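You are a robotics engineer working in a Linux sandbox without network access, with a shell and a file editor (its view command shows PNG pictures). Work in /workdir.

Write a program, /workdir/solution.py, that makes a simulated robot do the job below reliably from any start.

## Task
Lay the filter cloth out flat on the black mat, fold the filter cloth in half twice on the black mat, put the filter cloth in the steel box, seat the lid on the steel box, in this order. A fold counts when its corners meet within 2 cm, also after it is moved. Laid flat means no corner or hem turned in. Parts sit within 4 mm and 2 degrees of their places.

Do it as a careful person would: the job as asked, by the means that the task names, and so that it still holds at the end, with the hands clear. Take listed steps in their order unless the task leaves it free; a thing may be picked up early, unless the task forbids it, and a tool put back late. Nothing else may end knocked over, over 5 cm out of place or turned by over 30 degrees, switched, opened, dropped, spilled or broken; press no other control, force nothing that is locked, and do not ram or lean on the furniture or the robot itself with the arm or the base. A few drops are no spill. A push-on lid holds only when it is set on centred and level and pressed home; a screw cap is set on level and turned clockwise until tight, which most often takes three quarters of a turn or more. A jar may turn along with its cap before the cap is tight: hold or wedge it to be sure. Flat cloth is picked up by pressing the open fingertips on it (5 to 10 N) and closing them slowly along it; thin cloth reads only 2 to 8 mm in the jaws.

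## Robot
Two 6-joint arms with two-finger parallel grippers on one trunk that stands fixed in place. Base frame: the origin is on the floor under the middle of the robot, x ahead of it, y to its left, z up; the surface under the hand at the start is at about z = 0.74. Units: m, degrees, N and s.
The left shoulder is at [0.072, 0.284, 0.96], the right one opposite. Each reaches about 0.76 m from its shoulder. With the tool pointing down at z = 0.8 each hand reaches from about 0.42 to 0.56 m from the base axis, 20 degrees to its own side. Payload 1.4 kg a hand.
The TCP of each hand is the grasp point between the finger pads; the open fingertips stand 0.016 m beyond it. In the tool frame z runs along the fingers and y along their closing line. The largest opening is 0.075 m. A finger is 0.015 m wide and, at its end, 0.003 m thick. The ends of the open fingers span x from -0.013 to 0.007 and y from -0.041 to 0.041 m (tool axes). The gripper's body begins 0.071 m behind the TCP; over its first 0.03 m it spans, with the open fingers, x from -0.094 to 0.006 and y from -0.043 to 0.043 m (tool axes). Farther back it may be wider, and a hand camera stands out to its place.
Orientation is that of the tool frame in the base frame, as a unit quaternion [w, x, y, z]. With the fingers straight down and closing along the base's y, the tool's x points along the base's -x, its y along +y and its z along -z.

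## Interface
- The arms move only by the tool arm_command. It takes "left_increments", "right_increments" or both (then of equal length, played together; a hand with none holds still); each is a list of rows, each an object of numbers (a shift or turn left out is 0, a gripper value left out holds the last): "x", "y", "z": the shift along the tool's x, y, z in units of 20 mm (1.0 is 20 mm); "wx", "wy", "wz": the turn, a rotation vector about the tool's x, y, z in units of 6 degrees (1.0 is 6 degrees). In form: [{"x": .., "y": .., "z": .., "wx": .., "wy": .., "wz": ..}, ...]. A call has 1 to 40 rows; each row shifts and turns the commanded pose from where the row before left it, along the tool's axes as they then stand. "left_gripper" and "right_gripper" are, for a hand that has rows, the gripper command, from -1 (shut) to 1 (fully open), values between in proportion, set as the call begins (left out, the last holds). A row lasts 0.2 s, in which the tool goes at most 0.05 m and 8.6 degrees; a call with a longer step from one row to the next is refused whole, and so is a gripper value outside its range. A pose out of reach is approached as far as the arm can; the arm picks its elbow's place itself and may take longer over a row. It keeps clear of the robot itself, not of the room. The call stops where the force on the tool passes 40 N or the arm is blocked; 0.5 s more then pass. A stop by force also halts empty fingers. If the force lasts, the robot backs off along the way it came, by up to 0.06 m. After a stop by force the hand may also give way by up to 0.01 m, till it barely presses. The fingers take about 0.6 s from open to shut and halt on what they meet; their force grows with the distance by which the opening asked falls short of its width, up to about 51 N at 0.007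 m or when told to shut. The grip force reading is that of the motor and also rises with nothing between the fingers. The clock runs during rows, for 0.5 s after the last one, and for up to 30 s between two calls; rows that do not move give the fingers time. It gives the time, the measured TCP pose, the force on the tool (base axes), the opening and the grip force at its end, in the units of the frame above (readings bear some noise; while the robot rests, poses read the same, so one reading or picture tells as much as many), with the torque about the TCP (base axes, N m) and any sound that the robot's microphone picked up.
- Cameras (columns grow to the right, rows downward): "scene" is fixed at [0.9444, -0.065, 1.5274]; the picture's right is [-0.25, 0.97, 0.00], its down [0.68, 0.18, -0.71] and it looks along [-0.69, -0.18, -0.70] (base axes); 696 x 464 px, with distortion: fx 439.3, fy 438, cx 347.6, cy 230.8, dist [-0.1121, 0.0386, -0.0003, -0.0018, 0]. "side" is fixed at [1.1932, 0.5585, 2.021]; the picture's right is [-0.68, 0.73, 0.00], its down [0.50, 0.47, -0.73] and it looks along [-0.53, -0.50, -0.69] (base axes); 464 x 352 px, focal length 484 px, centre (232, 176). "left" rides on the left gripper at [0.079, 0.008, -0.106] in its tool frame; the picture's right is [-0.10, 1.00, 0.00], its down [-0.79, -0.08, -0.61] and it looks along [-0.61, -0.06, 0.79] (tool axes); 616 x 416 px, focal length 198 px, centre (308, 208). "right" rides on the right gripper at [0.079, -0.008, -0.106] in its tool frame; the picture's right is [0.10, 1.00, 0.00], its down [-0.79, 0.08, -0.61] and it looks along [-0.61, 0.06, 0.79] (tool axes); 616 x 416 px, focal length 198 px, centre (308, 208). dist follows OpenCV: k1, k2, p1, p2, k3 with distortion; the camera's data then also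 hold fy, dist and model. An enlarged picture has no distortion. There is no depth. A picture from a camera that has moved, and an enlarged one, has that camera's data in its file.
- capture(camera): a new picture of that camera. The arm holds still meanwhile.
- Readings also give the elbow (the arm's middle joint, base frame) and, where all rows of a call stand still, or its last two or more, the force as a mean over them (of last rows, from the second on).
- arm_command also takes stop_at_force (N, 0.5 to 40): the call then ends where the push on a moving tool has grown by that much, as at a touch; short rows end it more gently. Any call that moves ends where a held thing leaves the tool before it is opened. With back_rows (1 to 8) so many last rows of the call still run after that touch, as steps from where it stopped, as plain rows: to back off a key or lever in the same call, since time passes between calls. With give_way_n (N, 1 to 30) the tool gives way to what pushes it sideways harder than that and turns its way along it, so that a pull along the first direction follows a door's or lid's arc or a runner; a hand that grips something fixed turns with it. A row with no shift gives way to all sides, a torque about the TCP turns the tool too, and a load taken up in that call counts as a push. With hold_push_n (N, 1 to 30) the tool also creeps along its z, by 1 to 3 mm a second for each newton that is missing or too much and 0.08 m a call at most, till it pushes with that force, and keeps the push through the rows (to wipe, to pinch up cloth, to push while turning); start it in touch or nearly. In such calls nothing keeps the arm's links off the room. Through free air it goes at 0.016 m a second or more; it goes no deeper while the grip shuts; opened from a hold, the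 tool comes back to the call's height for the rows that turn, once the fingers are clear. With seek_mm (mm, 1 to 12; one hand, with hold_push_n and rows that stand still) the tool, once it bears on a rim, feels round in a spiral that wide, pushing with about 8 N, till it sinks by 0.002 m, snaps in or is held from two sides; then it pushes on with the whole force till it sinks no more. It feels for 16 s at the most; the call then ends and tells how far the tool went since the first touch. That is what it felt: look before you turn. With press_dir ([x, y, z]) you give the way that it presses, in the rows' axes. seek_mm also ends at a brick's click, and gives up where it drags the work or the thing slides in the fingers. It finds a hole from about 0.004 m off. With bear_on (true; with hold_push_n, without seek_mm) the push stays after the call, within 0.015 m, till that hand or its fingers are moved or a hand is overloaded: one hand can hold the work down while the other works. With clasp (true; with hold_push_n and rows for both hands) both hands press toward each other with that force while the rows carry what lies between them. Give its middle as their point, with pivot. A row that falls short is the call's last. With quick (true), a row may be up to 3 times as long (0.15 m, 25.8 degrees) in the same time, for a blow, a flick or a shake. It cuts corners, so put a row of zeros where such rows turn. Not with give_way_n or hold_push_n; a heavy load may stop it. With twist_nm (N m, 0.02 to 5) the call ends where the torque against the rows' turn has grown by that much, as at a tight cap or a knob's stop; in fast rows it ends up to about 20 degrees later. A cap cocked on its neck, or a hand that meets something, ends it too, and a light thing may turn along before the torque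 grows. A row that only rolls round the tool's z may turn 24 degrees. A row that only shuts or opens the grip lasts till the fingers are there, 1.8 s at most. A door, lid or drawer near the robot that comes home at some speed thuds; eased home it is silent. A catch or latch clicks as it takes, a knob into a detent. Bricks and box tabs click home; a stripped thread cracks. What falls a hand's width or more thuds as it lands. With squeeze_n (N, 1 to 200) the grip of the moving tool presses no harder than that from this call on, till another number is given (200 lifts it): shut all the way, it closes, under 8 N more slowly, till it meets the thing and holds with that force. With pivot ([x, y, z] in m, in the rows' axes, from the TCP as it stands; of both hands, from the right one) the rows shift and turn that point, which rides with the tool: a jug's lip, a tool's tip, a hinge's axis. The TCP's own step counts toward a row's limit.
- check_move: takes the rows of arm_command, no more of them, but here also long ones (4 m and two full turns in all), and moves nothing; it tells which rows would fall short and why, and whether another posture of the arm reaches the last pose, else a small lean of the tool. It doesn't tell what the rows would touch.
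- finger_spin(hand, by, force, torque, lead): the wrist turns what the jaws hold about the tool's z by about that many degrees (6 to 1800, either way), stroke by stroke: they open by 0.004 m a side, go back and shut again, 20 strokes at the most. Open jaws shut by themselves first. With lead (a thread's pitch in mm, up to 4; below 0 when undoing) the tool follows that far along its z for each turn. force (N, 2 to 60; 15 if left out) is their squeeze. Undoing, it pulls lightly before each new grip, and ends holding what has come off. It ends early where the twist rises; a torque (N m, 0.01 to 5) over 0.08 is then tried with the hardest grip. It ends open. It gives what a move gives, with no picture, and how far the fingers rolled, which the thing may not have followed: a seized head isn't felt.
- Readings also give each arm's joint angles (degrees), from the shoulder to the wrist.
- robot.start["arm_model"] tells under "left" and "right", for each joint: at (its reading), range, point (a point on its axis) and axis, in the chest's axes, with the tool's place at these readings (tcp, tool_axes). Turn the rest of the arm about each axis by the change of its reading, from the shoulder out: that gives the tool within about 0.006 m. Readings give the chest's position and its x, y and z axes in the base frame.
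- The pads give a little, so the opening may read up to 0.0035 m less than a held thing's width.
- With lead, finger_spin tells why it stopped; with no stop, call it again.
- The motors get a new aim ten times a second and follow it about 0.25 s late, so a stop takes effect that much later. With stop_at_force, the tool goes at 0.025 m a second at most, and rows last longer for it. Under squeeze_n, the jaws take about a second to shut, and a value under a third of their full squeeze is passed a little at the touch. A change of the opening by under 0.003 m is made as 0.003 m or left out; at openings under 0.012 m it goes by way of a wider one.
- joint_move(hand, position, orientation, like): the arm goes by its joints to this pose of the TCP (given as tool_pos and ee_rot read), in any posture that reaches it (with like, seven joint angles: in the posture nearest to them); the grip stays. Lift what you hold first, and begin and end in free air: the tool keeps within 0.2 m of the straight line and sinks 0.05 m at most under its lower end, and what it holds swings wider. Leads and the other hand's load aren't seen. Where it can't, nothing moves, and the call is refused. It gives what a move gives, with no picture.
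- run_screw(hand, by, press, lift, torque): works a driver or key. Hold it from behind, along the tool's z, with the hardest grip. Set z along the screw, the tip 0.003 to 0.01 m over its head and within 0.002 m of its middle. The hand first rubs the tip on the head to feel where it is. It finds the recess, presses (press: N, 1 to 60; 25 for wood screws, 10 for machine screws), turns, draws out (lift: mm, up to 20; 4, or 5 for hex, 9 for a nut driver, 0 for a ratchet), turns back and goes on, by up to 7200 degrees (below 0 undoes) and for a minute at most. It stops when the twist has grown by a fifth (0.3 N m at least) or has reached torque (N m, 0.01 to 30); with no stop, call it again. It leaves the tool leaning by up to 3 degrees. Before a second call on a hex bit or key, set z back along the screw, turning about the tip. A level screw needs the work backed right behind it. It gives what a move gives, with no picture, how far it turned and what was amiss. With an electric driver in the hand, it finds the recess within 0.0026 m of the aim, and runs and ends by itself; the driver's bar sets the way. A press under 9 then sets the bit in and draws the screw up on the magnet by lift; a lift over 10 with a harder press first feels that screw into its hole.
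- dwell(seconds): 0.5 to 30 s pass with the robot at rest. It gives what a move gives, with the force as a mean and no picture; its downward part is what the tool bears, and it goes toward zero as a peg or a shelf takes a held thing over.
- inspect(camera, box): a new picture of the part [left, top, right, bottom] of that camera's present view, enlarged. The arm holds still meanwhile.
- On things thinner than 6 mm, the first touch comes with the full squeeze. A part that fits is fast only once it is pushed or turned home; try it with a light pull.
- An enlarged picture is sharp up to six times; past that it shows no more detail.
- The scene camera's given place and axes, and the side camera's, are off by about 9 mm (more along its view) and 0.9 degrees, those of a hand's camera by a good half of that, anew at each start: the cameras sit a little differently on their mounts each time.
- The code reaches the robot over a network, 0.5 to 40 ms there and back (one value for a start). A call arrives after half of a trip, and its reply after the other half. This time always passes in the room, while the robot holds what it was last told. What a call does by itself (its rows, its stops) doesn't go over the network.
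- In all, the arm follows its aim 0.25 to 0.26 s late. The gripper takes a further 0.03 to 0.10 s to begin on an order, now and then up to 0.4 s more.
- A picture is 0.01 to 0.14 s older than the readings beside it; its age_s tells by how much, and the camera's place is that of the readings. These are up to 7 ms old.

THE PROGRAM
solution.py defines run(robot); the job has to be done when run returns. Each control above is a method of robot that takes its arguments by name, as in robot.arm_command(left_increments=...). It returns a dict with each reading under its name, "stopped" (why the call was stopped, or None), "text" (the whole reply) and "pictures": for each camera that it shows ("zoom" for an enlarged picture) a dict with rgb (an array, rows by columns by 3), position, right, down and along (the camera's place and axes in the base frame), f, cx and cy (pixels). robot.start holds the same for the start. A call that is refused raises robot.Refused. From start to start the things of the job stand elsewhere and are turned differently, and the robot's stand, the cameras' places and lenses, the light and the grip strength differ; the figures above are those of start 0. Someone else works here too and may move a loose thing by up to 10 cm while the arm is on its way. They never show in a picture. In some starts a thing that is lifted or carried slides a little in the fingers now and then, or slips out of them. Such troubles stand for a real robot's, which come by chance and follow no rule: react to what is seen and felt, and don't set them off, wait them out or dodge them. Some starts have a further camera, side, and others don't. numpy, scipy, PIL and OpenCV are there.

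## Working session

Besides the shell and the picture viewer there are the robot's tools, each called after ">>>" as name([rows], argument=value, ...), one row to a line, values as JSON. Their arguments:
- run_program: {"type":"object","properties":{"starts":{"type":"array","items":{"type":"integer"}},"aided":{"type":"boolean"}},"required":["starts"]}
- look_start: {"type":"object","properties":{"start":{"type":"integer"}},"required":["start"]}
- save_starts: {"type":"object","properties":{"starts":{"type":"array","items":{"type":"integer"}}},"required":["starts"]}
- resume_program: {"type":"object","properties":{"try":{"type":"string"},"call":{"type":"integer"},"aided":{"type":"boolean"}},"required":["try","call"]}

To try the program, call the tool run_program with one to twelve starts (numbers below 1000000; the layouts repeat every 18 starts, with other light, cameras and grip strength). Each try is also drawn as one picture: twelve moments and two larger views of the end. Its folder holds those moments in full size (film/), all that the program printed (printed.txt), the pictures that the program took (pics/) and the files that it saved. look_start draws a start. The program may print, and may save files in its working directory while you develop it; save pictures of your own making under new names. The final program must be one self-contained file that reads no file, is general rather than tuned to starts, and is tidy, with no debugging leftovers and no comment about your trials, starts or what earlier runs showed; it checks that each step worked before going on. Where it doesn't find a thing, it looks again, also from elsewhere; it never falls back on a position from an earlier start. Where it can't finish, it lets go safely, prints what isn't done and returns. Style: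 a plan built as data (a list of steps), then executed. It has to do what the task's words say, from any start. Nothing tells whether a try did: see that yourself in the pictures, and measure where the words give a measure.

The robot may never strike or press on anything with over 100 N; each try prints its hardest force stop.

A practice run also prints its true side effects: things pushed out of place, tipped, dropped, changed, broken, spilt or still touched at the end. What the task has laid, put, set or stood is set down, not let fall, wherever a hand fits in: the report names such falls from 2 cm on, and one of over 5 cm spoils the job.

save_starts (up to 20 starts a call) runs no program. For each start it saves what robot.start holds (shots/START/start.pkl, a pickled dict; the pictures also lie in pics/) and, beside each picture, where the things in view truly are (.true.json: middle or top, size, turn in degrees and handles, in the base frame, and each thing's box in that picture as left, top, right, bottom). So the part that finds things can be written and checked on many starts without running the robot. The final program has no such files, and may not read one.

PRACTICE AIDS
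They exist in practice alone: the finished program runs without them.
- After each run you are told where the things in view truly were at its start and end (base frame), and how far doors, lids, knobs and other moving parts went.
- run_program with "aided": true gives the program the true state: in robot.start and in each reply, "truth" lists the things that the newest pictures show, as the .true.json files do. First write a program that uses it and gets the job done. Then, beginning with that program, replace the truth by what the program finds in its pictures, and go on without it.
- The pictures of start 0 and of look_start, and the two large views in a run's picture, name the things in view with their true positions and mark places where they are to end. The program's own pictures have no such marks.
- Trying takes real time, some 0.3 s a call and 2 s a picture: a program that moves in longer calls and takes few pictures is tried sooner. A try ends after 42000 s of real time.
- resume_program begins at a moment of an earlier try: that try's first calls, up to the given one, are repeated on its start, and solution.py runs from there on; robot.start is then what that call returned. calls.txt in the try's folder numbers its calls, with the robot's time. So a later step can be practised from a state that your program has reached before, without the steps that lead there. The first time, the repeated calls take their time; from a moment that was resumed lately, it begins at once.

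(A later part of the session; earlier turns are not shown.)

```bash
cd /workdir; cat src/i_box.py src/j_lid.py; cat dev/harness.py dev/xl.py dev/x7.py dev/x10.py
```

```text
# ---------------------------------------------------------------- into the box



def box_route(scoop, packet, box, yaw, flipped):
    """Joint angles that hang the folded cloth up and trail it into the box, and how badly the arm manages that."""
    hand, body, swing = scoop.hand, scoop.bisector, about_z(yaw)[:2, :2]
    held = scoop.xy + SCOOP_DEPTH[4] * body - packet.middle
    length = ((packet.corners() - packet.middle - held) @ body).max()
    end = box.middle + swing @ (held - 2 * flipped * (held @ body) * body)
    onward = swing @ body * (1 - 2 * flipped)
    touch = length - VARIANT['short']
    lifting = [(packet.middle + held + share * length * body, rise, 0, over, bend) for share, rise, over, bend in (
        (0.15, 0.4 * length, 35, 45), (0.5, 0.85 * length, 70, 15), (0.6, length + 0.085, 90, 0))]
    laying = [(end + share * touch * onward, rise, yaw, 180 - over if flipped else over, -bend if flipped else bend)
              for share, rise, over, bend in ((1, length + 0.085, 90, 0), (1, length + 0.004, 90, 0),
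                                              (0.66, 0.72 * length, 70, 15), (0.3, 0.37 * length, 45, 35),
                                              (0, VARIANT['drop'], 5, VARIANT['last']))]
    between = ((lifting[-1][0] + laying[0][0]) / 2, length + 0.085, yaw / 2, 90, 0)
    route, strain, level = [scoop.q], 0.0, heading(body) + np.pi / 2
    for xy, rise, turned, over, bend in lifting + [between] + laying:
        axes = scoop.carrying(level, turned, rad(over), rad(bend))
        route.append(hand.reach(at(xy, rise), axes, route[-1]))
        place, actual = hand.pose(route[-1])
        strain = max(strain, norm(place - at(xy, rise)) / 0.002 + norm(turn_vector(axes.T @ actual)) / rad(12)
                     + max(0.005 - box.gaps(hand.balls(route[-1])).min(), 0) / 0.004)
    return route[1:], strain


def plan_boxing(hand, grip, packet, box):
    """The scoop, the turn and the side up with which the hand best brings the folded cloth into the box."""
    plans = []
    for scoop in scoop_options(hand, grip, 4, (0, 20), (0,)):
        for quarter in (-1, 0, 1, 2, -2):
            yaw = wrap(box.yaw - packet.yaw, np.pi / 2) + quarter * np.pi / 2
            if abs(scoop.facing + yaw - hand.outward(box.middle)) < rad(110):
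                plans += [(scoop.cost / 2 + abs(quarter) / 4 + box_route(scoop, packet, box, yaw, flipped)[1], scoop, yaw, flipped)
                          for flipped in VARIANT["flips"]]
    note('box plan', [(round(float(p[0]), 1), round(np.degrees(p[1].facing)), round(np.degrees(p[2])), p[3]) for p in sorted(plans, key=lambda p: p[0])[:3]])
    return min(plans, key=lambda plan: plan[0])[1:]


def box_cloth(rig, site, outline):
    box = rig.obstacles['box']
    centre, _, angle = cv2.minAreaRect(np.float32(outline.points))
    packet = Square(centre, rad(angle), CLOTH_SIDE / 4)
    grip = min(outline.corners, key=lambda corner: norm(corner.xy - site.stack))
    side = np.sign((packet.middle - grip.xy) @ site.left)
    if VARIANT['grip'] != 'corner':
        grip.inward = direction(packet.yaw + side * np.pi / 2)
        grip.xy = outline.points[outline.nearest(packet.middle - 0.08 * grip.inward + VARIANT['along'] * direction(packet.yaw))]
    else:
        grip.inward = direction(packet.yaw + side * np.pi / 4)
    scoop, yaw, flipped = plan_boxing(rig.right, grip, packet, box)
    made = take(rig, [scoop], 0.02)
    if not made:
        raise Failed('the folded cloth cannot be taken')
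    route = box_route(made[0], packet, box, yaw, flipped)[0]
    if rig.line({rig.right: route[:5]}, speed=0.15):
        stage('hanging', made, 0.2)
    if rig.line({rig.right: route[5:]}, speed=0.1):
        stage('laid in', made, 0.17)
        let_go(rig, [rig.right], 0.022)
    see_cloth(rig, box.middle, 0.13)


# ---------------------------------------------------------------- the lid

LID_WEIGHT = 4.0
KNOB_BITE = 0.012
KNOB_WIDTHS = (0.024, 0.036)
CARRY_HEIGHT = LID_ON_BOX + 0.028


def overhead_pose(hand, square):
    """A pose from which the hand's camera looks down on all four sides of the square."""
    way = hand.outward(square.middle)
    facing = way + np.pi / 2 + wrap(square.yaw - way, np.pi / 2)
    axes = grip_axes(facing, rad(20), facing - rad(120))
    camera = at(square.middle, square.height + 0.39)
    return hand.reach(camera + axes @ (TCP_TO_TIP - hand.survey.mount[hand.name][0]), axes)


def knob_joints(hand, lid, axes, back=0.0, rise=0.0):
    return hand.joints(at(lid.middle, lid.height + KNOB_MIDDLE + rise) + (KNOB_BITE - back) * axes[:, 2], axes)


def knob_axes(hand, lid, goal):
    """The most upright axes with which the hand holds the knob both here and at the goal."""
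    turned = about_z(wrap(goal.yaw - lid.yaw, np.pi / 2))
    for tilt in rad(np.arange(0, 51, 2)):
        for swing in rad([0, 15, -15]):
            axes = grip_axes(hand.outward(lid.middle) + swing, tilt)
            if all(hand.can_take(knob_joints(hand, place, held, rise=rise)) for place, held in
                   ((lid, axes), (goal, turned @ axes)) for rise in (0.012, CARRY_HEIGHT - place.height)):
                return axes
    raise Failed('the lid is out of reach')


class Carried:
    """The lid in a hand, as it was last seen."""

    def __init__(self, hand, lid):
        tip, axes = hand.pose()
        level = turn(np.r_[left_of(lid.slope), 0])
        self.hand, self.lid = hand, lid
        self.offset, self.axes = level @ (tip - at(lid.middle, lid.height)), level @ axes

    def joints(self, xy, height, yaw):
        turned = about_z(wrap(yaw - self.lid.yaw, np.pi / 2))
        return self.hand.joints(at(xy, height) + turned @ self.offset, turned @ self.axes)

    def expected(self):
        """Where the lid is now, if it has not slid."""
        tip, axes = self.hand.pose()
        turned = axes @ self.axes.T
        middle = tip - turned @ self.offset
        return Square(middle, self.lid.yaw + heading(turned[:, 0]), LID_HALF, middle[2] - MAT_Z, -turned[:2, 2])

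    def move(self, rig, stops, speed, **extras):
        if not rig.line({self.hand: [self.joints(*stop) for stop in stops]}, speed, **extras):
            raise Failed('the lid met something')
        if not KNOB_WIDTHS[0] < self.hand.width < KNOB_WIDTHS[1]:
            raise Failed('the lid is not in the hand')

    def seen(self, rig):
        """The lid as pictures now show it in the hand, and those pictures."""
        lid = self.expected()
        views = rig.close_views([rig.left], [at(lid.middle, lid.height - 0.02)], 0.15)
        seen = fit_lid(views, lid)
        stage_lid('carried', lid, seen)
        return Carried(self.hand, seen or lid), views


def take_lid(job, goal):
    """Grip the knob and lift the lid clear of the box's rim."""
    rig, hand, lid = job.rig, job.rig.right, job.lid
    rig.obstacles.pop('knob', None)
    rig.obstacles.pop('lid', None)
    axes = knob_axes(hand, lid, goal)
    note('knob tilt', round(np.degrees(np.arccos(-axes[2, 2]))))
    rig.travel({hand: knob_joints(hand, lid, axes, 0.05, 0.03), rig.left: watch_pose(rig.left, goal.middle)},
               openings={hand: 0.065})
    if job.lid_level:
        lid = fit_lid(rig.close_views([rig.left], [at(lid.middle, lid.height)], 0.15) + [rig.glance(hand)], lid)
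        stage_lid('before grip', job.lid, lid)
        if lid is None:
            raise Failed('the lid is no longer where it was')
    rig.line({hand: [knob_joints(hand, lid, axes, 0.03, 0.003), knob_joints(hand, lid, axes)]}, speed=0.08)
    rig.settle([hand], 0.002)
    rig.grip({hand: 0.0}, rows=4, squeeze_n=200)
    closing = unit(axes[:2, 1])
    middle = lid.middle + ((hand.tip[:2] - lid.middle) @ closing) * closing
    carried = Carried(hand, Square(middle, lid.yaw, LID_HALF, lid.height))
    carried.move(rig, [(middle, lid.height + 0.002, lid.yaw)], 0.05)
    hand.burden = LID_WEIGHT
    carried.move(rig, [(middle, lid.height + 0.015, lid.yaw), (middle, CARRY_HEIGHT, lid.yaw)], 0.1)
    return carried


def leave_knob(rig):
    hand = rig.right
    hand.burden = 0.0
    rig.play({hand: [hand.q]})
    rig.grip({hand: 0.06}, rows=3)
    tip, axes = hand.pose()
    rig.line({hand: [hand.reach(tip - 0.035 * axes[:, 2] + 0.03 * UP, axes, hand.q)]}, speed=0.12)


def seat_lid(job):
    """Set the lid down a little short of its place, and draw it on until its lip drops in."""
    rig, hand, box = job.rig, job.rig.right, job.box
    carried = take_lid(job, Square(box.middle, box.yaw, LID_HALF, LID_ON_BOX))
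    halfway = (carried.lid.middle + box.middle) / 2
    carried.move(rig, [(halfway, CARRY_HEIGHT, box.yaw), (box.middle, CARRY_HEIGHT, box.yaw)], 0.15)
    carried, views = carried.seen(rig)
    box = fit_box(hide(views, carried.lid), box)
    stage_box('under lid', box)
    box = job.box = true_square(SPY[0], 'steel box', BOX_HALF, BOX_RIM) if box is None else box
    onward = direction(box.yaw - np.pi / 4)
    aim = box.middle - VARIANT['shy'] * onward
    carried.move(rig, [(aim, LID_ON_BOX + 0.013, box.yaw)], 0.05, rows=3)
    rig.settle([hand], 0.0012, 3)
    stage_lid('above', carried.expected(), None, aim)
    carried.move(rig, [(aim, LID_ON_BOX + 0.002, box.yaw)], 0.02)
    stage_lid('down', carried.expected(), None, aim)
    hand.burden = 0.0
    rig.play({hand: [hand.q] * 2}, squeeze_n=10)
    stage_lid('unloaded', carried.expected(), None, aim)
    start = hand.q.copy()
    for force in VARIANT['forces']:
        rig.play({hand: [start] * 3}, loads={hand: hand.bearing(np.r_[force * onward, 0])})
        stage_lid(f'drawn {force}', carried.expected(), None, aim)
        if (hand.tip - hand.pose(start)[0])[:2] @ onward > 2 * VARIANT['shy']:
            break
    leave_knob(rig)


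# ================= dev harness
import pickle, time, base64, zlib
np.set_printoptions(precision=3, suppress=True, linewidth=200)
def pack(sv):
    d = dict(sv.__dict__); d['fixed'] = {k: {**v, 'rgb': v['rgb'].shape} for k, v in d['fixed'].items()}
    return pickle.dumps(d)
def unpack(b):
    sv = Survey.__new__(Survey); sv.__dict__.update(pickle.loads(b))
    sv.fixed = {k: {**v, 'rgb': np.zeros(v['rgb'], np.uint8)} for k, v in sv.fixed.items()}
    return sv
class Spy:
    def __init__(s, robot, n=0):
        s.robot, s.start, s.Refused, s.n, s.log, s.rig, s.extra, s.truth, s.t = robot, robot.start, robot.Refused, n, [], None, None, robot.start.get('truth'), 0
        s.states = {}
    def __getattr__(s, name):
        f = getattr(s.robot, name)
        def g(**k):
            if s.rig is not None:
                s.states[s.n] = dict(survey=pack(s.rig.survey), hands=[dict(aim=s.aims[i], goal=h.goal, load=s.loads[i], opening=h.opening) for i, h in enumerate(s.rig.hands)])
            r = f(**k); s.n += 1; s.t = r.get('time_s', s.t)
            if s.rig is not None: s.aims = [h.aim.copy() for h in s.rig.hands]; s.loads = [h.load.copy() for h in s.rig.hands]
            if r.get('truth'): s.truth = r['truth']
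            s.log.append(dict(n=s.n, name=name, args=k, reply=dict(r), x=None if s.rig is None else s.rig.survey.x.copy(), aims=getattr(s, 'aims', None)))
            if name == 'arm_command':
                odd = [l for l in r['text'].split('\n') if not l.startswith(('left_', 'right_', 'chest', 'time_s', 'truth', 'stops so far')) and 'joints allow' not in l]
                if odd: note('!!', ' '.join(odd)[:130])
            return r
        return g
    def attach(s, rig):
        s.rig = rig; s.aims = [h.aim.copy() for h in rig.hands]; s.loads = [h.load.copy() for h in rig.hands]
    def thing(s, name):
        return next((t for t in s.truth if t['name'] == name), None)
    def save(s):
        if s.rig is not None:
            s.states[s.n] = dict(survey=pack(s.rig.survey), hands=[dict(aim=h.aim, goal=h.goal, load=h.load, opening=h.opening) for h in s.rig.hands])
        for e in s.log:
            for p in e['reply'].get('pictures', {}).values():
                if not isinstance(p['rgb'], bytes): p['rgb'] = cv2.imencode('.jpg', p['rgb'][:, :, ::-1], [cv2.IMWRITE_JPEG_QUALITY, 97, cv2.IMWRITE_JPEG_SAMPLING_FACTOR, cv2.IMWRITE_JPEG_SAMPLING_FACTOR_444])[1].tobytes()
        pickle.dump(dict(log=s.log, states=s.states, start=s.start, extra=dict(mat=s.mat, more=s.extra)), open('log.pkl', 'wb'))
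def dev_rig(robot):
    if RESUME is None:
        spy = Spy(robot); survey = start_survey(spy); rig = Rig(spy, survey); spy.attach(rig)
        spy.mat = spy.thing('black mat') if spy.truth else None
        return spy, rig, False
    R = pickle.loads(zlib.decompress(base64.b64decode(RESUME)))
    def off(r): return abs(r[2]['time_s'] - robot.start.get('time_s', r[2]['time_s'])) + norm(np.subtract(r[2]['right_tool_pos'], robot.start.get('right_tool_pos', r[2]['right_tool_pos'])))
    n, st, start = min(R, key=off)
    spy = Spy(robot, n); survey = unpack(st['survey'])
    spy.start = {**start, **{k: v for k, v in robot.start.items()}, 'truth': start['truth']}; spy.mat = start.get('mat'); spy.truth = start['truth']
    rig = Rig(spy, survey)
    for h, d in zip(rig.hands, st['hands']): h.__dict__.update(d)
    spy.attach(rig)
    return spy, rig, True
def to_mat(spy, p):
    m = spy.mat; p = np.array(p, float)
    return (p - [m['top'][0], m['top'][1], 0]) @ about_z(rad(m['yaw'] + 90))
SPY = []
def note(*a):
    with open('notes.txt', 'a') as f: print(f'[{SPY[0].n} {SPY[0].t:.0f}s]' if SPY else '', *[(x * 1e3).round().astype(int).tolist() if isinstance(x, np.ndarray) else f'{x:.3f}' if isinstance(x, float) else x for x in a], file=f)
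def say(spy, *a): note(*a)
def stage(tag, scoops=None, margin=None):
    spy = SPY[0]; rig = spy.rig; n0 = spy.n
    if scoops:
        if margin: rig.fixed_views([s.hand.tip for s in scoops], margin)
        elif spy.truth: [spy.inspect(camera=s.hand.name,box=[238,140,378,234]) for s in scoops]
    T = next((t for e in spy.log[::-1][:(spy.n - n0 if scoops else 6)] for t in e['reply'].get('truth') or [] if t['name'] == 'filter cloth'), None)
    if spy.truth and TRUE_THINGS: true_things(spy)
    if T is None: return note('==', tag, *[f'w{s.hand.width * 1e4:.0f}' for s in scoops or []])
    C = to_mat(spy, T['own_corners'])
    if not scoops: return note('==', tag, 'open', T['lies_open'], 'top', T['top_z'], C - [0, 0, MAT_Z])
    out = []
    for s in scoops:
        t, A = s.hand.pose(); k = np.argsort(norm(C - t, axis=1))[:s.layers]
        out += [f'{s.hand.name[0]} w{s.hand.width * 1e4:.0f} z{(t[2] - MAT_Z) * 1e3:.0f} pinch {(s.pinch - s.xy) @ s.inward * 1e3:.0f} tool', (C[k] - t) @ A]
    note('  ', tag, *out)
def run(robot):
    spy, rig, resumed = dev_rig(robot); SPY[:] = [spy]
    try: experiment(spy, rig, resumed)
    except Exception:
        import traceback; print(traceback.format_exc()[-100:]); note(traceback.format_exc())
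    spy.save()
def snap(rig,h,box=(238,140,378,234)): return rig.robot.inspect(camera=h.name,box=list(box))
def truth_corners(rig):
    spy=rig.robot
    for cam in('scene','side','right','left'):
        spy.inspect(camera=cam,box=[0,0,60,40]) if False else spy.capture(camera=cam)
        if spy.thing('filter cloth'): break
    return to_mat(spy,spy.thing('filter cloth')['own_corners'])
def by_site(C,site):
    ways=[a*site.ahead+b*site.left for a,b in((-1,1),(1,1),(1,-1),(-1,-1))]
    return [max(C,key=lambda c:c[:2]@w) for w in ways]
def flipped(A0,h,inward,al,be):
    f=unit(inward-(inward@h)*h)
    return turn(np.cross(UP,np.r_[f,0])*al)@turn(np.cross(UP,np.r_[inward,0])*(be-np.pi/2))@A0
LIDS=np.array([[0.263, -0.644], [0.659, -0.388], [0.683, -0.403], [0.705, -0.352], [0.706, -0.343], [0.647, -0.348], [0.618, -0.231], [0.623, -0.29], [0.678, -0.251], [0.73, -0.211], [0.639, -0.254], [0.581, -0.254], [0.667, -0.355], [0.643, -0.302], [0.608, -0.395], [0.644, -0.39], [0.686, -0.363], [0.642, -0.254]])
def layout(spy):
    t=spy.thing('steel lid'); return int(norm(LIDS-t['centre'][:2],axis=1).argmin())
TRUE_THINGS=True
def last_truth(spy,name):
    return next((t for e in spy.log[::-1] for t in e['reply'].get('truth') or [] if t['name']==name),None) or next(t for t in spy.start['truth'] if t['name']==name)
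def true_square(spy,name,half=.103,height=.048):
    t=last_truth(spy,name); return Square(to_mat(spy,t['centre']),rad(t['yaw']-spy.mat['yaw']),half,height)
def true_things(spy):
    spy.rig.obstacles.update(box=true_square(spy,'steel box',.103,.048),lid=true_square(spy,'steel lid',.105,.008),knob=true_square(spy,'steel lid',.014,.035))
VARIANT=dict(pull=.008,short=.025,drop=.022,last=75,grip='corner',along=0,lax=.12,slack=.003,flips=(False,))
VARIANT.update(shy=.004,forces=(1,2,3,4))
def fresh_truth(name):
    spy=SPY[0]
    for cam in (None,'scene','left','right'):
        if cam: spy.inspect(camera=cam,box=[0,0,24,16]) if False else spy.capture(camera=cam)
        k=0
        for e in spy.log[::-1]:
            if e['name'] not in('capture','inspect'): break
            t=next((t for t in e['reply'].get('truth') or [] if t['name']==name),None)
            if t: return t
    return last_truth(spy,name)
def dq(s,T): return 'None' if s is None else f'{((s.middle-T.middle)*1e3).round(1)} {np.degrees(wrap(s.yaw-T.yaw,np.pi/2)):.1f}d z{(s.height-T.height)*1e3:.1f} sl{np.degrees(s.slope).round(1)}'+(f' {s.sides} {s.support:.2f}' if hasattr(s,'sides') else '')
def true_lid():
    spy=SPY[0]; t=fresh_truth('steel lid'); s=Square(to_mat(spy,t['centre']),rad(t['yaw']-spy.mat['yaw']),.105,t['centre'][2]-.801+.0515); s.t=t; return s
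def stage_lid(tag,a,b=None,aim=None):
    spy=SPY[0]
    if not spy.truth: return note('  ',tag,a.middle,None if b is None else dq(b,a))
    T=true_lid(); B=true_square(spy,'steel box'); B.height=.0515
    note('  ',tag,'| true-box',dq(T,B).split(' sl')[0],'tilt',T.t['tilt'],'| thought',dq(a,T),*(['| aim',aim-B.middle,'box',B.middle] if aim is not None else ['| seen',dq(b,T)]))
def stage_box(tag,b):
    if SPY[0].truth: note('  ',tag,dq(b,true_square(SPY[0],'steel box')))
ARCS=[((0.02, 0.07), (0.11, 0.21), (0.3, 0.37), (0.5, 0.44), (0.7, 0.39), (0.86, 0.24), (0.96, 0.07), (1, 0)),
      ((0.02, 0.07), (0.11, 0.2), (0.3, 0.32), (0.5, 0.36), (0.68, 0.3), (0.83, 0.17), (0.95, 0.05), (1, 0)),
      ((0.02, 0.07), (0.11, 0.17), (0.3, 0.22), (0.5, 0.22), (0.7, 0.18), (0.85, 0.11), (0.96, 0.04), (1, 0))]
def experiment(spy,rig,resumed):
    global FOLD_ARC
    n=layout(spy); true_things(spy); k=[1,2,4,5,7,8,9,10,12,13,14,17].index(n)
    SCOOP_OPENINGS[1]=(.024,.030)[k%2]; FOLD_ARC=ARCS[k%3]
    VARIANT.update([dict(grip='corner',short=.025,drop=.022),dict(along=-.03)][k//2%2]); note(n,SCOOP_OPENINGS,'arc',k%3,VARIANT)
    learn_arms(rig); site=choose_site(rig)
    o=spread_cloth(rig,site,6); o=fold_far_to_near(rig,site,o); o=fold_sideways(rig,site,o); box_cloth(rig,site,o)
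class Job: pass
def experiment(spy,rig,resumed):
    n=layout(spy); job=Job(); job.rig=rig; learn_arms(rig); place=np.array([0.05,-.3])
    k=0; fresh=True
    while spy.t<150:
        VARIANT.update([dict(shy=.004,forces=(1,2,3,4)),dict(shy=0,forces=()),dict(shy=.004,forces=(2.5,4))][(n+k)%3]); k+=1; note('#### try',k,VARIANT['shy'],VARIANT['forces'])
        if fresh:
            rig.travel({h:watch_pose(h,place) for h in rig.hands}); V=rig.close_views(rig.hands,[at(place)],.28)
            job.lid,job.lid_level=find_lid(V); job.box=find_box(V,job.lid); stage_lid('found',true_lid(),job.lid); stage_box('found box',job.box)
        if job.lid is None or norm(job.lid.middle-true_lid().middle)>.02: note('VISION LID FAIL'); job.lid=true_lid()
        T=true_square(spy,'steel box',BOX_HALF,BOX_RIM)
        if job.box is None or norm(job.box.middle-T.middle)>.02: note('VISION BOX FAIL'); job.box=T
        rig.obstacles['box']=job.box
        try: seat_lid(job)
        except Failed as e:
            note('FAILED',e); fresh=True
            if rig.right.opening==0: leave_knob(rig)
            continue
        fresh=False; L=Square(job.box.middle,job.box.yaw,LID_HALF,LID_ON_BOX)
        rig.travel({rig.right:overhead_pose(rig.right,L)}); V=rig.close_views(rig.hands,[at(L.middle,L.height)],.14)
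        job.lid,job.lid_level=find_lid(V); stage_lid('END',L,job.lid)
```

```bash
cd /workdir; cat dev/dry.py dev/load.py dev/an33.py dev/an20.py dev/sh2.py; ls runs | tr '\n' ' '; nproc; free -g | head -2
```

```text
# dry.py layout.. : kinematic dry run of the cloth steps with scripted outlines
exec(open('/workdir/dev/load.py').read())
VERB='-v' in sys.argv
def note(*a):
    if VERB or a[0] in('fold plan','box plan'): print('   ',*a)
def stage(*a): pass
exec([l for l in open('/workdir/dev/xl.py') if l.startswith('VARIANT')][0])
_hl=open('/workdir/src/h_cloth_steps.py').read().replace('if norm(left.tip - right.tip) < span + 0.018:','if norm(left.tip - right.tip) > 0.29:'); exec(compile(_hl,'h','exec'))
class Kin:
    Refused=RuntimeError
    def __init__(s,start):
        s.start=start; s.t=0; s.q={h:rad(np.array(start[h+'_joint angles'])[[0,1,3,4,5,6]]-[0,0,0,0,90,0])*JOINT_SIGNS[h] for h in HANDS}; s.c={h:q.copy() for h,q in s.q.items()}; s.w=dict.fromkeys(HANDS,.075); s.rig=None; s.worst={}
    def reply(s):
        r=dict(stopped=None,text='',time_s=s.t)
        for h in HANDS:
            r[h+'_joint angles']=np.insert(np.degrees(s.q[h]*JOINT_SIGNS[h])+[0,0,0,0,90,0],2,0); r[h+'_grip_width']=s.w[h]; r[h+'_wrist_force']=np.zeros(3)
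        return r
    def arm_command(s,**k):
        n=len(k.get('left_increments') or k['right_increments']); assert 0<n<=40; s.t+=.2*n+.5
        import inspect; who='/'.join([f.function for f in inspect.stack(0) if f.function not in('arm_command','command','play','line','<module>')][:2])
        for i in range(n):
            for h in HANDS:
                if h+'_increments' in k:
                    row=k[h+'_increments'][i]; tcp,A=chain(s.c[h])[3:]; d=.02*np.array([row[a] for a in 'xyz']); w=rad(6)*np.array([row[a] for a in('wx','wy','wz')]); assert norm(d)<=.05 and norm(w)<=rad(8.6)
                    s.c[h]=solve_chain(tcp+A@d,A@turn(w)); st=stiction(s.q[h]); s.q[h]=np.clip(s.q[h],s.c[h]-st,s.c[h]+st)
            if min(x.pose(s.q[x.name])[0][2] for x in s.rig.hands)<MAT_Z-.004: continue
            B=[x.balls(s.q[x.name]) for x in s.rig.hands]
            for key,v in [('arms',gap_between(*B))]+[('crowd'+x.name[0],-x.crowding(s.q[x.name]).max()) for x in s.rig.hands]+[(nm,min(t.gaps(b).min() for b in B)) for nm,t in s.rig.obstacles.items()]: s.worst[key]=min(s.worst.get(key,(9,'')),(v,who+(f' {[int(s.rig.obstacles[key].gaps(b).argmin()) for b in B]}' if key in s.rig.obstacles else f' {s.rig.hands[key[-1]=="r"].crowding(s.q[HANDS[key[-1]=="r"]]).argmax()}' if key[0]=='c' else '')+f' {np.degrees(s.q[HANDS[key!="crowdl"]]).round()}'))
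        for h in HANDS:
            if h+'_gripper' in k: s.w[h]=max((k[h+'_gripper']+1)/2*.075,.008)
        return s.reply()
    def dwell(s,seconds): s.t+=seconds; return s.reply()
    def report(s,tag): print(f'  {tag} t={s.t:.0f}',{k:(round(float(v)*1e3),w) for k,(v,w) in s.worst.items() if v<(-.004 if k[0]=='c' else .012)}); s.worst={}
def poly(P):
    m=np.zeros(TABLE_GRID.xy.shape[:2],np.uint8); cv2.fillPoly(m,[np.int32(TABLE_GRID.cell(np.array(P))[:,::-1]*16)],1,shift=4); return Outline(m)
NOW=[None]
def cloth_outline(v): return NOW[0]
Rig.look=Rig.zoom=Rig.glance=lambda s,*a:None
Scoop.leaves_layer=lambda *a:False
Rig.fixed_views=lambda s,*a:[]
def make(n):
    st=pickle.load(open(f'/workdir/shots/{n}/start.pkl','rb')); T={t['name']:t for t in json.load(open(f'/workdir/shots/{n}/pics/000_scene.true.json'))['things']}; m=T['black mat']
    sv=Survey(st,np.array(m['top'][:2]),rad(m['yaw']+90)); r=Kin(st); rig=r.rig=Rig(r,sv)
    sq=lambda t,*a:Square((np.array(t['centre'])-m['top'])@about_z(rad(m['yaw']+90)),rad(t['yaw']-m['yaw']),*a)
    rig.obstacles.update(box=sq(T['steel box'],.103,.048),lid=sq(T['steel lid'],.105,.008),knob=sq(T['steel lid'],.014,.035))
    return r,rig
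def rect(site,a,b,c,d): return poly([site.xy(a,c),site.xy(b,c),site.xy(b,d),site.xy(a,d)])
if __name__=='__main__':
  for n in [int(a) for a in sys.argv[1:] if a!='-v']:
    r,rig=make(n); site=choose_site(rig); h=.159; print(n,site.middle); t0=time.time()
    look_round(rig,np.zeros(2),.2); r.report('start')
    NOW[0]=poly([(-.07,.26),(-.2,.37),(-.08,.45),(.02,.36)]); trail_out(rig,site,take(rig,choose_corner(rig,NOW[0],[]))[0]); look_round(rig,np.zeros(2),.2); r.report('trail')
    for tag,o in (('tri',poly([(-.13,.28),(-.13,-.15),(.09,.07)])),('sq',rect(site,-h,h,-h,h))):
        NOW[0]=o; sc=take(rig,choose_hem(rig,site,o,[])); print('   ',[s.xy for s in sc]); hang_and_lay(rig,site,sc); look_round(rig,np.zeros(2),.2); r.report(tag)
    print('  flaw',flaw(o,site))
    fold_far_to_near(rig,site,o); r.report('fold1'); NOW[0]=o=rect(site,-h,0,-h,h)
    fold_sideways(rig,site,o); r.report('fold2'); NOW[0]=o=rect(site,-h,0,-h,0) if site.stack[1]<0 else rect(site,-h,0,0,h)
    box_cloth(rig,site,o); r.report('box'); print('  cpu',round(time.time()-t0))
import sys,pickle,json,time,glob
for f in sorted(glob.glob('/workdir/src/[a-y]_*.py')): exec(compile(open(f).read(),f,'exec'))
np.set_printoptions(precision=3,suppress=True,linewidth=200)
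class Log:
    """views of a logged run"""
    def __init__(s,name):
        s.D=pickle.load(open(f'/workdir/runs/{name}/log.pkl','rb')); s.log=s.D['log']; s.by={e['n']:e for e in s.log}
    def survey(s,n):
        k=min(k for k in s.D['states'] if k>=n); sv=Survey.__new__(Survey); sv.__dict__.update(pickle.loads(s.D['states'][k]['survey'])); sv.fixed={k:{**v,'rgb':np.zeros(v['rgb'],np.uint8)} for k,v in getattr(sv,'fixed',{}).items()}; return sv
    def pics(s): return [(e['n'],e['name'],e['args']['camera']) for e in s.log if e['name'] in('capture','inspect')]
    def view(s,n,register=True):
        e=s.by[n]; cam=e['args']['camera']; p=dict(next(iter(e['reply']['pictures'].values())))
        p['rgb']=cv2.imdecode(np.frombuffer(p['rgb'],np.uint8),1)[:,:,::-1]
        sv=s.survey(n); v=sv.view(cam,p)
        if cam in HANDS and register:
            if e['name']=='capture': v.registered=sv.register(v)
            else:
                m=max(k for k,nm,c in s.pics() if k<n and nm=='capture' and c==cam); w=s.view(m); v.place,v.axes=w.place,w.axes
        v.hidden=s.rig(n,sv).hidden(v)
        return v
    def rig(s,n,sv=None):
        st=dict(s.D['start'])
        for e in s.log:
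            if e['n']<=n: st.update({k:v for k,v in e['reply'].items() if k.startswith(('left_','right_'))})
        r=type('R',(),dict(start=st)); return Rig(r,sv or s.survey(n))
    def looks(s):
        'groups of pictures taken without a move between'
        out=[];cur=[]
        for e in s.log:
            if e['name'] in('capture','inspect'): cur.append(e['n'])
            elif cur: out.append(cur);cur=[]
        return out+([cur] if cur else [])
    def rounds(s):
        return [ns for ns in s.looks() if s.by[ns[0]]['name']=='inspect' and s.by[ns[-1]]['name']=='capture' and len(ns)>=3]
    def corners(s,ns):
        T=next((t for t in map(s.truth,ns) if t),None); return None if T is None else s.to_mat(T['own_corners'])
    def truth(s,n,name='filter cloth'):
        T=s.by[n]['reply'].get('truth') or []; return next((t for t in T if t['name']==name),None)
    def to_mat(s,p):
        m=s.D['extra']['mat'] if s.D.get('extra') else next(t for t in s.D['start']['truth'] if t['name']=='black mat')
        return (np.array(p,float)-[m['top'][0],m['top'][1],0])@about_z(rad(m['yaw']+90))
def sheet(ims,cols,out='/workdir/dev/t.png',w=None):
    if w: ims=[cv2.resize(i,(w,int(round(w*i.shape[0]/i.shape[1]))),interpolation=cv2.INTER_AREA) for i in ims]
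    H=max(i.shape[0] for i in ims); W=max(i.shape[1] for i in ims)
    ims=[np.pad(i,((0,H-i.shape[0]),(0,W-i.shape[1]),(0,0))) for i in ims]
    while len(ims)%cols: ims.append(np.zeros_like(ims[0]))
    cv2.imwrite(out,np.vstack([np.hstack(ims[k:k+cols]) for k in range(0,len(ims),cols)])[:,:,::-1])
def top(v,o=None,C=None,low=(-.26,-.24),high=(.24,.46),cs=True):
    g=TABLE_GRID; im=np.ascontiguousarray(g.draw(v,v.rgb,MAT_Z+.001).astype(np.uint8))
    P=lambda p:tuple(int(round(k)) for k in g.cell(p)[::-1])
    if o is not None and len(o.points):
        cv2.polylines(im,[np.int32(np.round(g.cell(o.points)[:,::-1]))],True,(0,255,0),1)
        for c in (o.corners if cs else []):
            cv2.line(im,P(c.xy),P(c.xy+.02*c.inward),(0,255,255),1); cv2.putText(im,f'{c.doubt:.0f}',P(c.xy-.015*c.inward),0,.45,(255,255,0) if c.doubt<4 else (0,200,255))
    if C is not None:
        for i,p in enumerate(C): cv2.circle(im,P(p),4,(255,0,0),1)
    a,b=g.cell(low).astype(int),g.cell(high).astype(int)
    return np.ascontiguousarray(im[a[0]:b[0],a[1]:b[1]])
# END looks of a lid run -> pickle of (name, views, true lid, true box)
exec(open('/workdir/dev/load.py').read())
import re
def note(*a): pass
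def ends(run):
    for f in sorted(glob.glob(f'/workdir/runs/{run}_start*/notes.txt')):
        name=f.split('/')[-2]; G=Log(name); m=G.D['extra']['mat']
        for l in open(f):
            if ' END ' in l:
                n=int(l[1:].split()[0]); ns=next(x for x in G.looks() if n in x)
                def T(nm,half):
                    t=next(t for k in range(n,0,-1) for t in [G.truth(k,nm)] if t); s=Square(G.to_mat(t['centre']),rad(t['yaw']-m['yaw']),half,t['centre'][2]-.801+LID_ON_BOX); return s
                yield f'{name[9:]}:{n}',[G.view(k) for k in ns if k<=n and G.by[k]['name']=='inspect'][:4],T('steel lid',LID_HALF),T('steel box',BOX_HALF)
if __name__=='__main__':
    ims=[]
    for name,V,L,B in ends(sys.argv[1]):
        if name.startswith('0:'): continue
        v=V[-1]; S=fit_lid(V,L) or L; g=Grid(S.middle-.13,S.middle+.13,.0009); im=np.ascontiguousarray(np.uint8(g.draw(v,v.rgb,MAT_Z+S.height)))
        d=(L.middle-B.middle)*1e3; cv2.putText(im,f'{name} {d[0]:.0f},{d[1]:.0f} z{(L.height-LID_ON_BOX)*1e3:.0f}',(45,90),0,.6,(255,0,0),2); ims.append((norm(d),im))
    ims=[i for _,i in sorted(ims,key=lambda x:-x[0])]; sheet(ims[:12]+ims[12::4][:12],6)
# an20.py camidx cols width run... : one camera of every look_round
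exec(open('/workdir/dev/load.py').read())
k,cols,w=map(int,sys.argv[1:4]); ims=[]
for run in sys.argv[4:]:
    G=Log(run); L=G.rounds()
    for ns in L[1:][-cols:]:
        v=G.view(ns[k]); im=top(v,None,G.corners(ns),low=(-.25,-.3),high=(.22,.27)); cv2.putText(im,f'{run[4:]} {ns[k]}',(4,26),0,1,(0,255,255),2); ims.append(im)
    while len(ims)%cols: ims.append(np.zeros_like(ims[0]))
sheet(ims,cols,w=w)
# sh2.py cols w run:n ... raw pictures from several runs
exec(open('/workdir/dev/load.py').read())
cols,w=int(sys.argv[1]),int(sys.argv[2]); ims=[]; L={}
for a in sys.argv[3:]:
    run,ns=a.split(':'); G=L.setdefault(run,Log(run))
    for n in map(int,ns.split(',')):
        p=next(iter(G.by[n]['reply']['pictures'].values())); im=cv2.imdecode(np.frombuffer(p['rgb'],np.uint8),1)[:,:,::-1].copy()
        im=cv2.resize(im,(w,int(w*im.shape[0]/im.shape[1])),interpolation=cv2.INTER_AREA)
        cv2.putText(im,f"{run[4:]} {n} {G.by[n]['args']['camera']}",(4,16),0,.55,(0,255,255),2); ims.append(im)
sheet(ims,cols)
002_start3 003_start14 003_start3 003_start7 004_start3 004_start5 005_start15 005_start16 005_start2 005_start5 005_start6 005_start8 006_start1 006_start10 006_start17 006_start3 006_start5 006_start7 007_start5 007_start7 008_start1 008_start11 008_start12 008_start13 008_start16 008_start17 008_start2 008_start3 008_start4 008_start6 008_start8 008_start9 009_start17 010_start1 010_start10 010_start12 010_start13 010_start14 010_start17 010_start2 010_start4 010_start5 010_start7 010_start8 010_start9 011_start0 011_start1 011_start11 011_start12 011_start3 011_start4 011_start8 011_start9 012_start1 012_start10 012_start12 012_start13 012_start14 012_start17 012_start2 012_start4 012_start5 012_start7 012_start8 012_start9 013_start17 014_start17 015_start17 016_start17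 017_start0 017_start1 017_start11 017_start12 017_start14 017_start16 017_start2 017_start3 017_start4 017_start6 017_start8 017_start9 2
               total        used        free      shared  buff/cache   available
Mem:               3           0           3           0           0           3
```

```bash
cd /workdir; for r in runs/016*; do echo "=== $r"; cut -c1-230 $r/notes.txt | head -70; done 2>/dev/null | head -150
```

```text
=== runs/016_start17
[86 0s] fold plan 7.196 5.896
[92 135s]  miss [-1, 6] [0, 1]
[92 135s] press l [-170. -135.] in 45 face -45 tilt 36 z1 off -1,6 F10 | press r [ -18. -126.] in 135 face 45 tilt 12 z3 off 0,1 F9 |
[93 138s]   swept w25 lag 7 z2.4 w25 lag 8 z2.5
[96 139s]    held l w25 z13 pinch 29 tool [[10, 4, -2], [-7, 4, -14]] r w25 z12 pinch 28 tool [[83, 81, -17], [83, 84, 4]]
[97 139s]   left behind 0.000
[98 139s]   left behind 0.000
[101 146s]    mid l w25 z104 pinch 29 tool [[11, 0, -3], [-6, 1, -15]] r w25 z104 pinch 28 tool [[111, -30, 35], [125, -29, 19]]
[102 151s] folded [8, 1, 0] [-5, -1, 1] goals [-180, 198] [-22, 194] [69, 42]
[104 151s]    down l w25 z14 pinch 29 tool [[6, -3, -2], [-10, -3, -12]] r w25 z15 pinch 28 tool [[93, -48, 15], [93, -67, 15]]
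[111 164s] == area 0.0219 open 0.240 top 0.783 [[-181, 197, 1], [-167, 156, 20], [-164, 166, 41], [-176, 192, 9]]
[111 164s] box plan [(1.2, 46, 2, False), (1.2, 46, 2, False), (1.5, 46, -88, False)]
[116 174s]  miss [0, -3]
[116 174s] press r [-180.  201.] in -44 face 46 tilt 24 z7 off 0,-3 F11 |
[117 177s]   swept w40 lag 8 z8.2
[119 179s]    held r w40 z14 pinch 36 tool [[2, 0, -3], [2, 23, -7], [23, -7, -21], [31, -9, -5]]
[120 179s]   left behind 1.000
[128 189s]  miss [3, -7]
[128 189s] press r [-185.  199.] in -44 face 46 tilt 24 z7 off 3,-7 F10 |
[129 192s]   swept w42 lag 5 z7.6
[131 193s]    held r w42 z20 pinch 39 tool [[-5, 2, -6], [0, 24, 0], [19, 1, -24], [33, 0, -6]]
[132 193s]   left behind 1.000
[140 203s]  miss [2, 1]
[140 203s] press r [-178.  193.] in -44 face 46 tilt 22 z6 off 2,1 F8 |
[141 207s]   swept w50 lag 8 z7.4
[143 208s]    held r w50 z26 pinch 36 tool [[-2, 1, -2], [-5, 1, -16], [31, -2, -20], [15, -2, -34]]
[144 208s]   left behind 0.133
[147 214s]    hanging r w50 z269 pinch 36 tool [[-3, 1, -4], [-7, 1, -17], [29, -1, -21], [15, -2, -35]]
[150 219s]    laid in r w50 z21 pinch 36 tool [[-3, 3, -7], [-5, 2, -21], [31, 0, -23], [16, 0, -38]]
[157 227s] == area 0.0217 open 0.220 top 0.771 [[-217, -255, 4], [-226, -302, 16], [-232, -287, 28], [-224, -253, 13]]
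```

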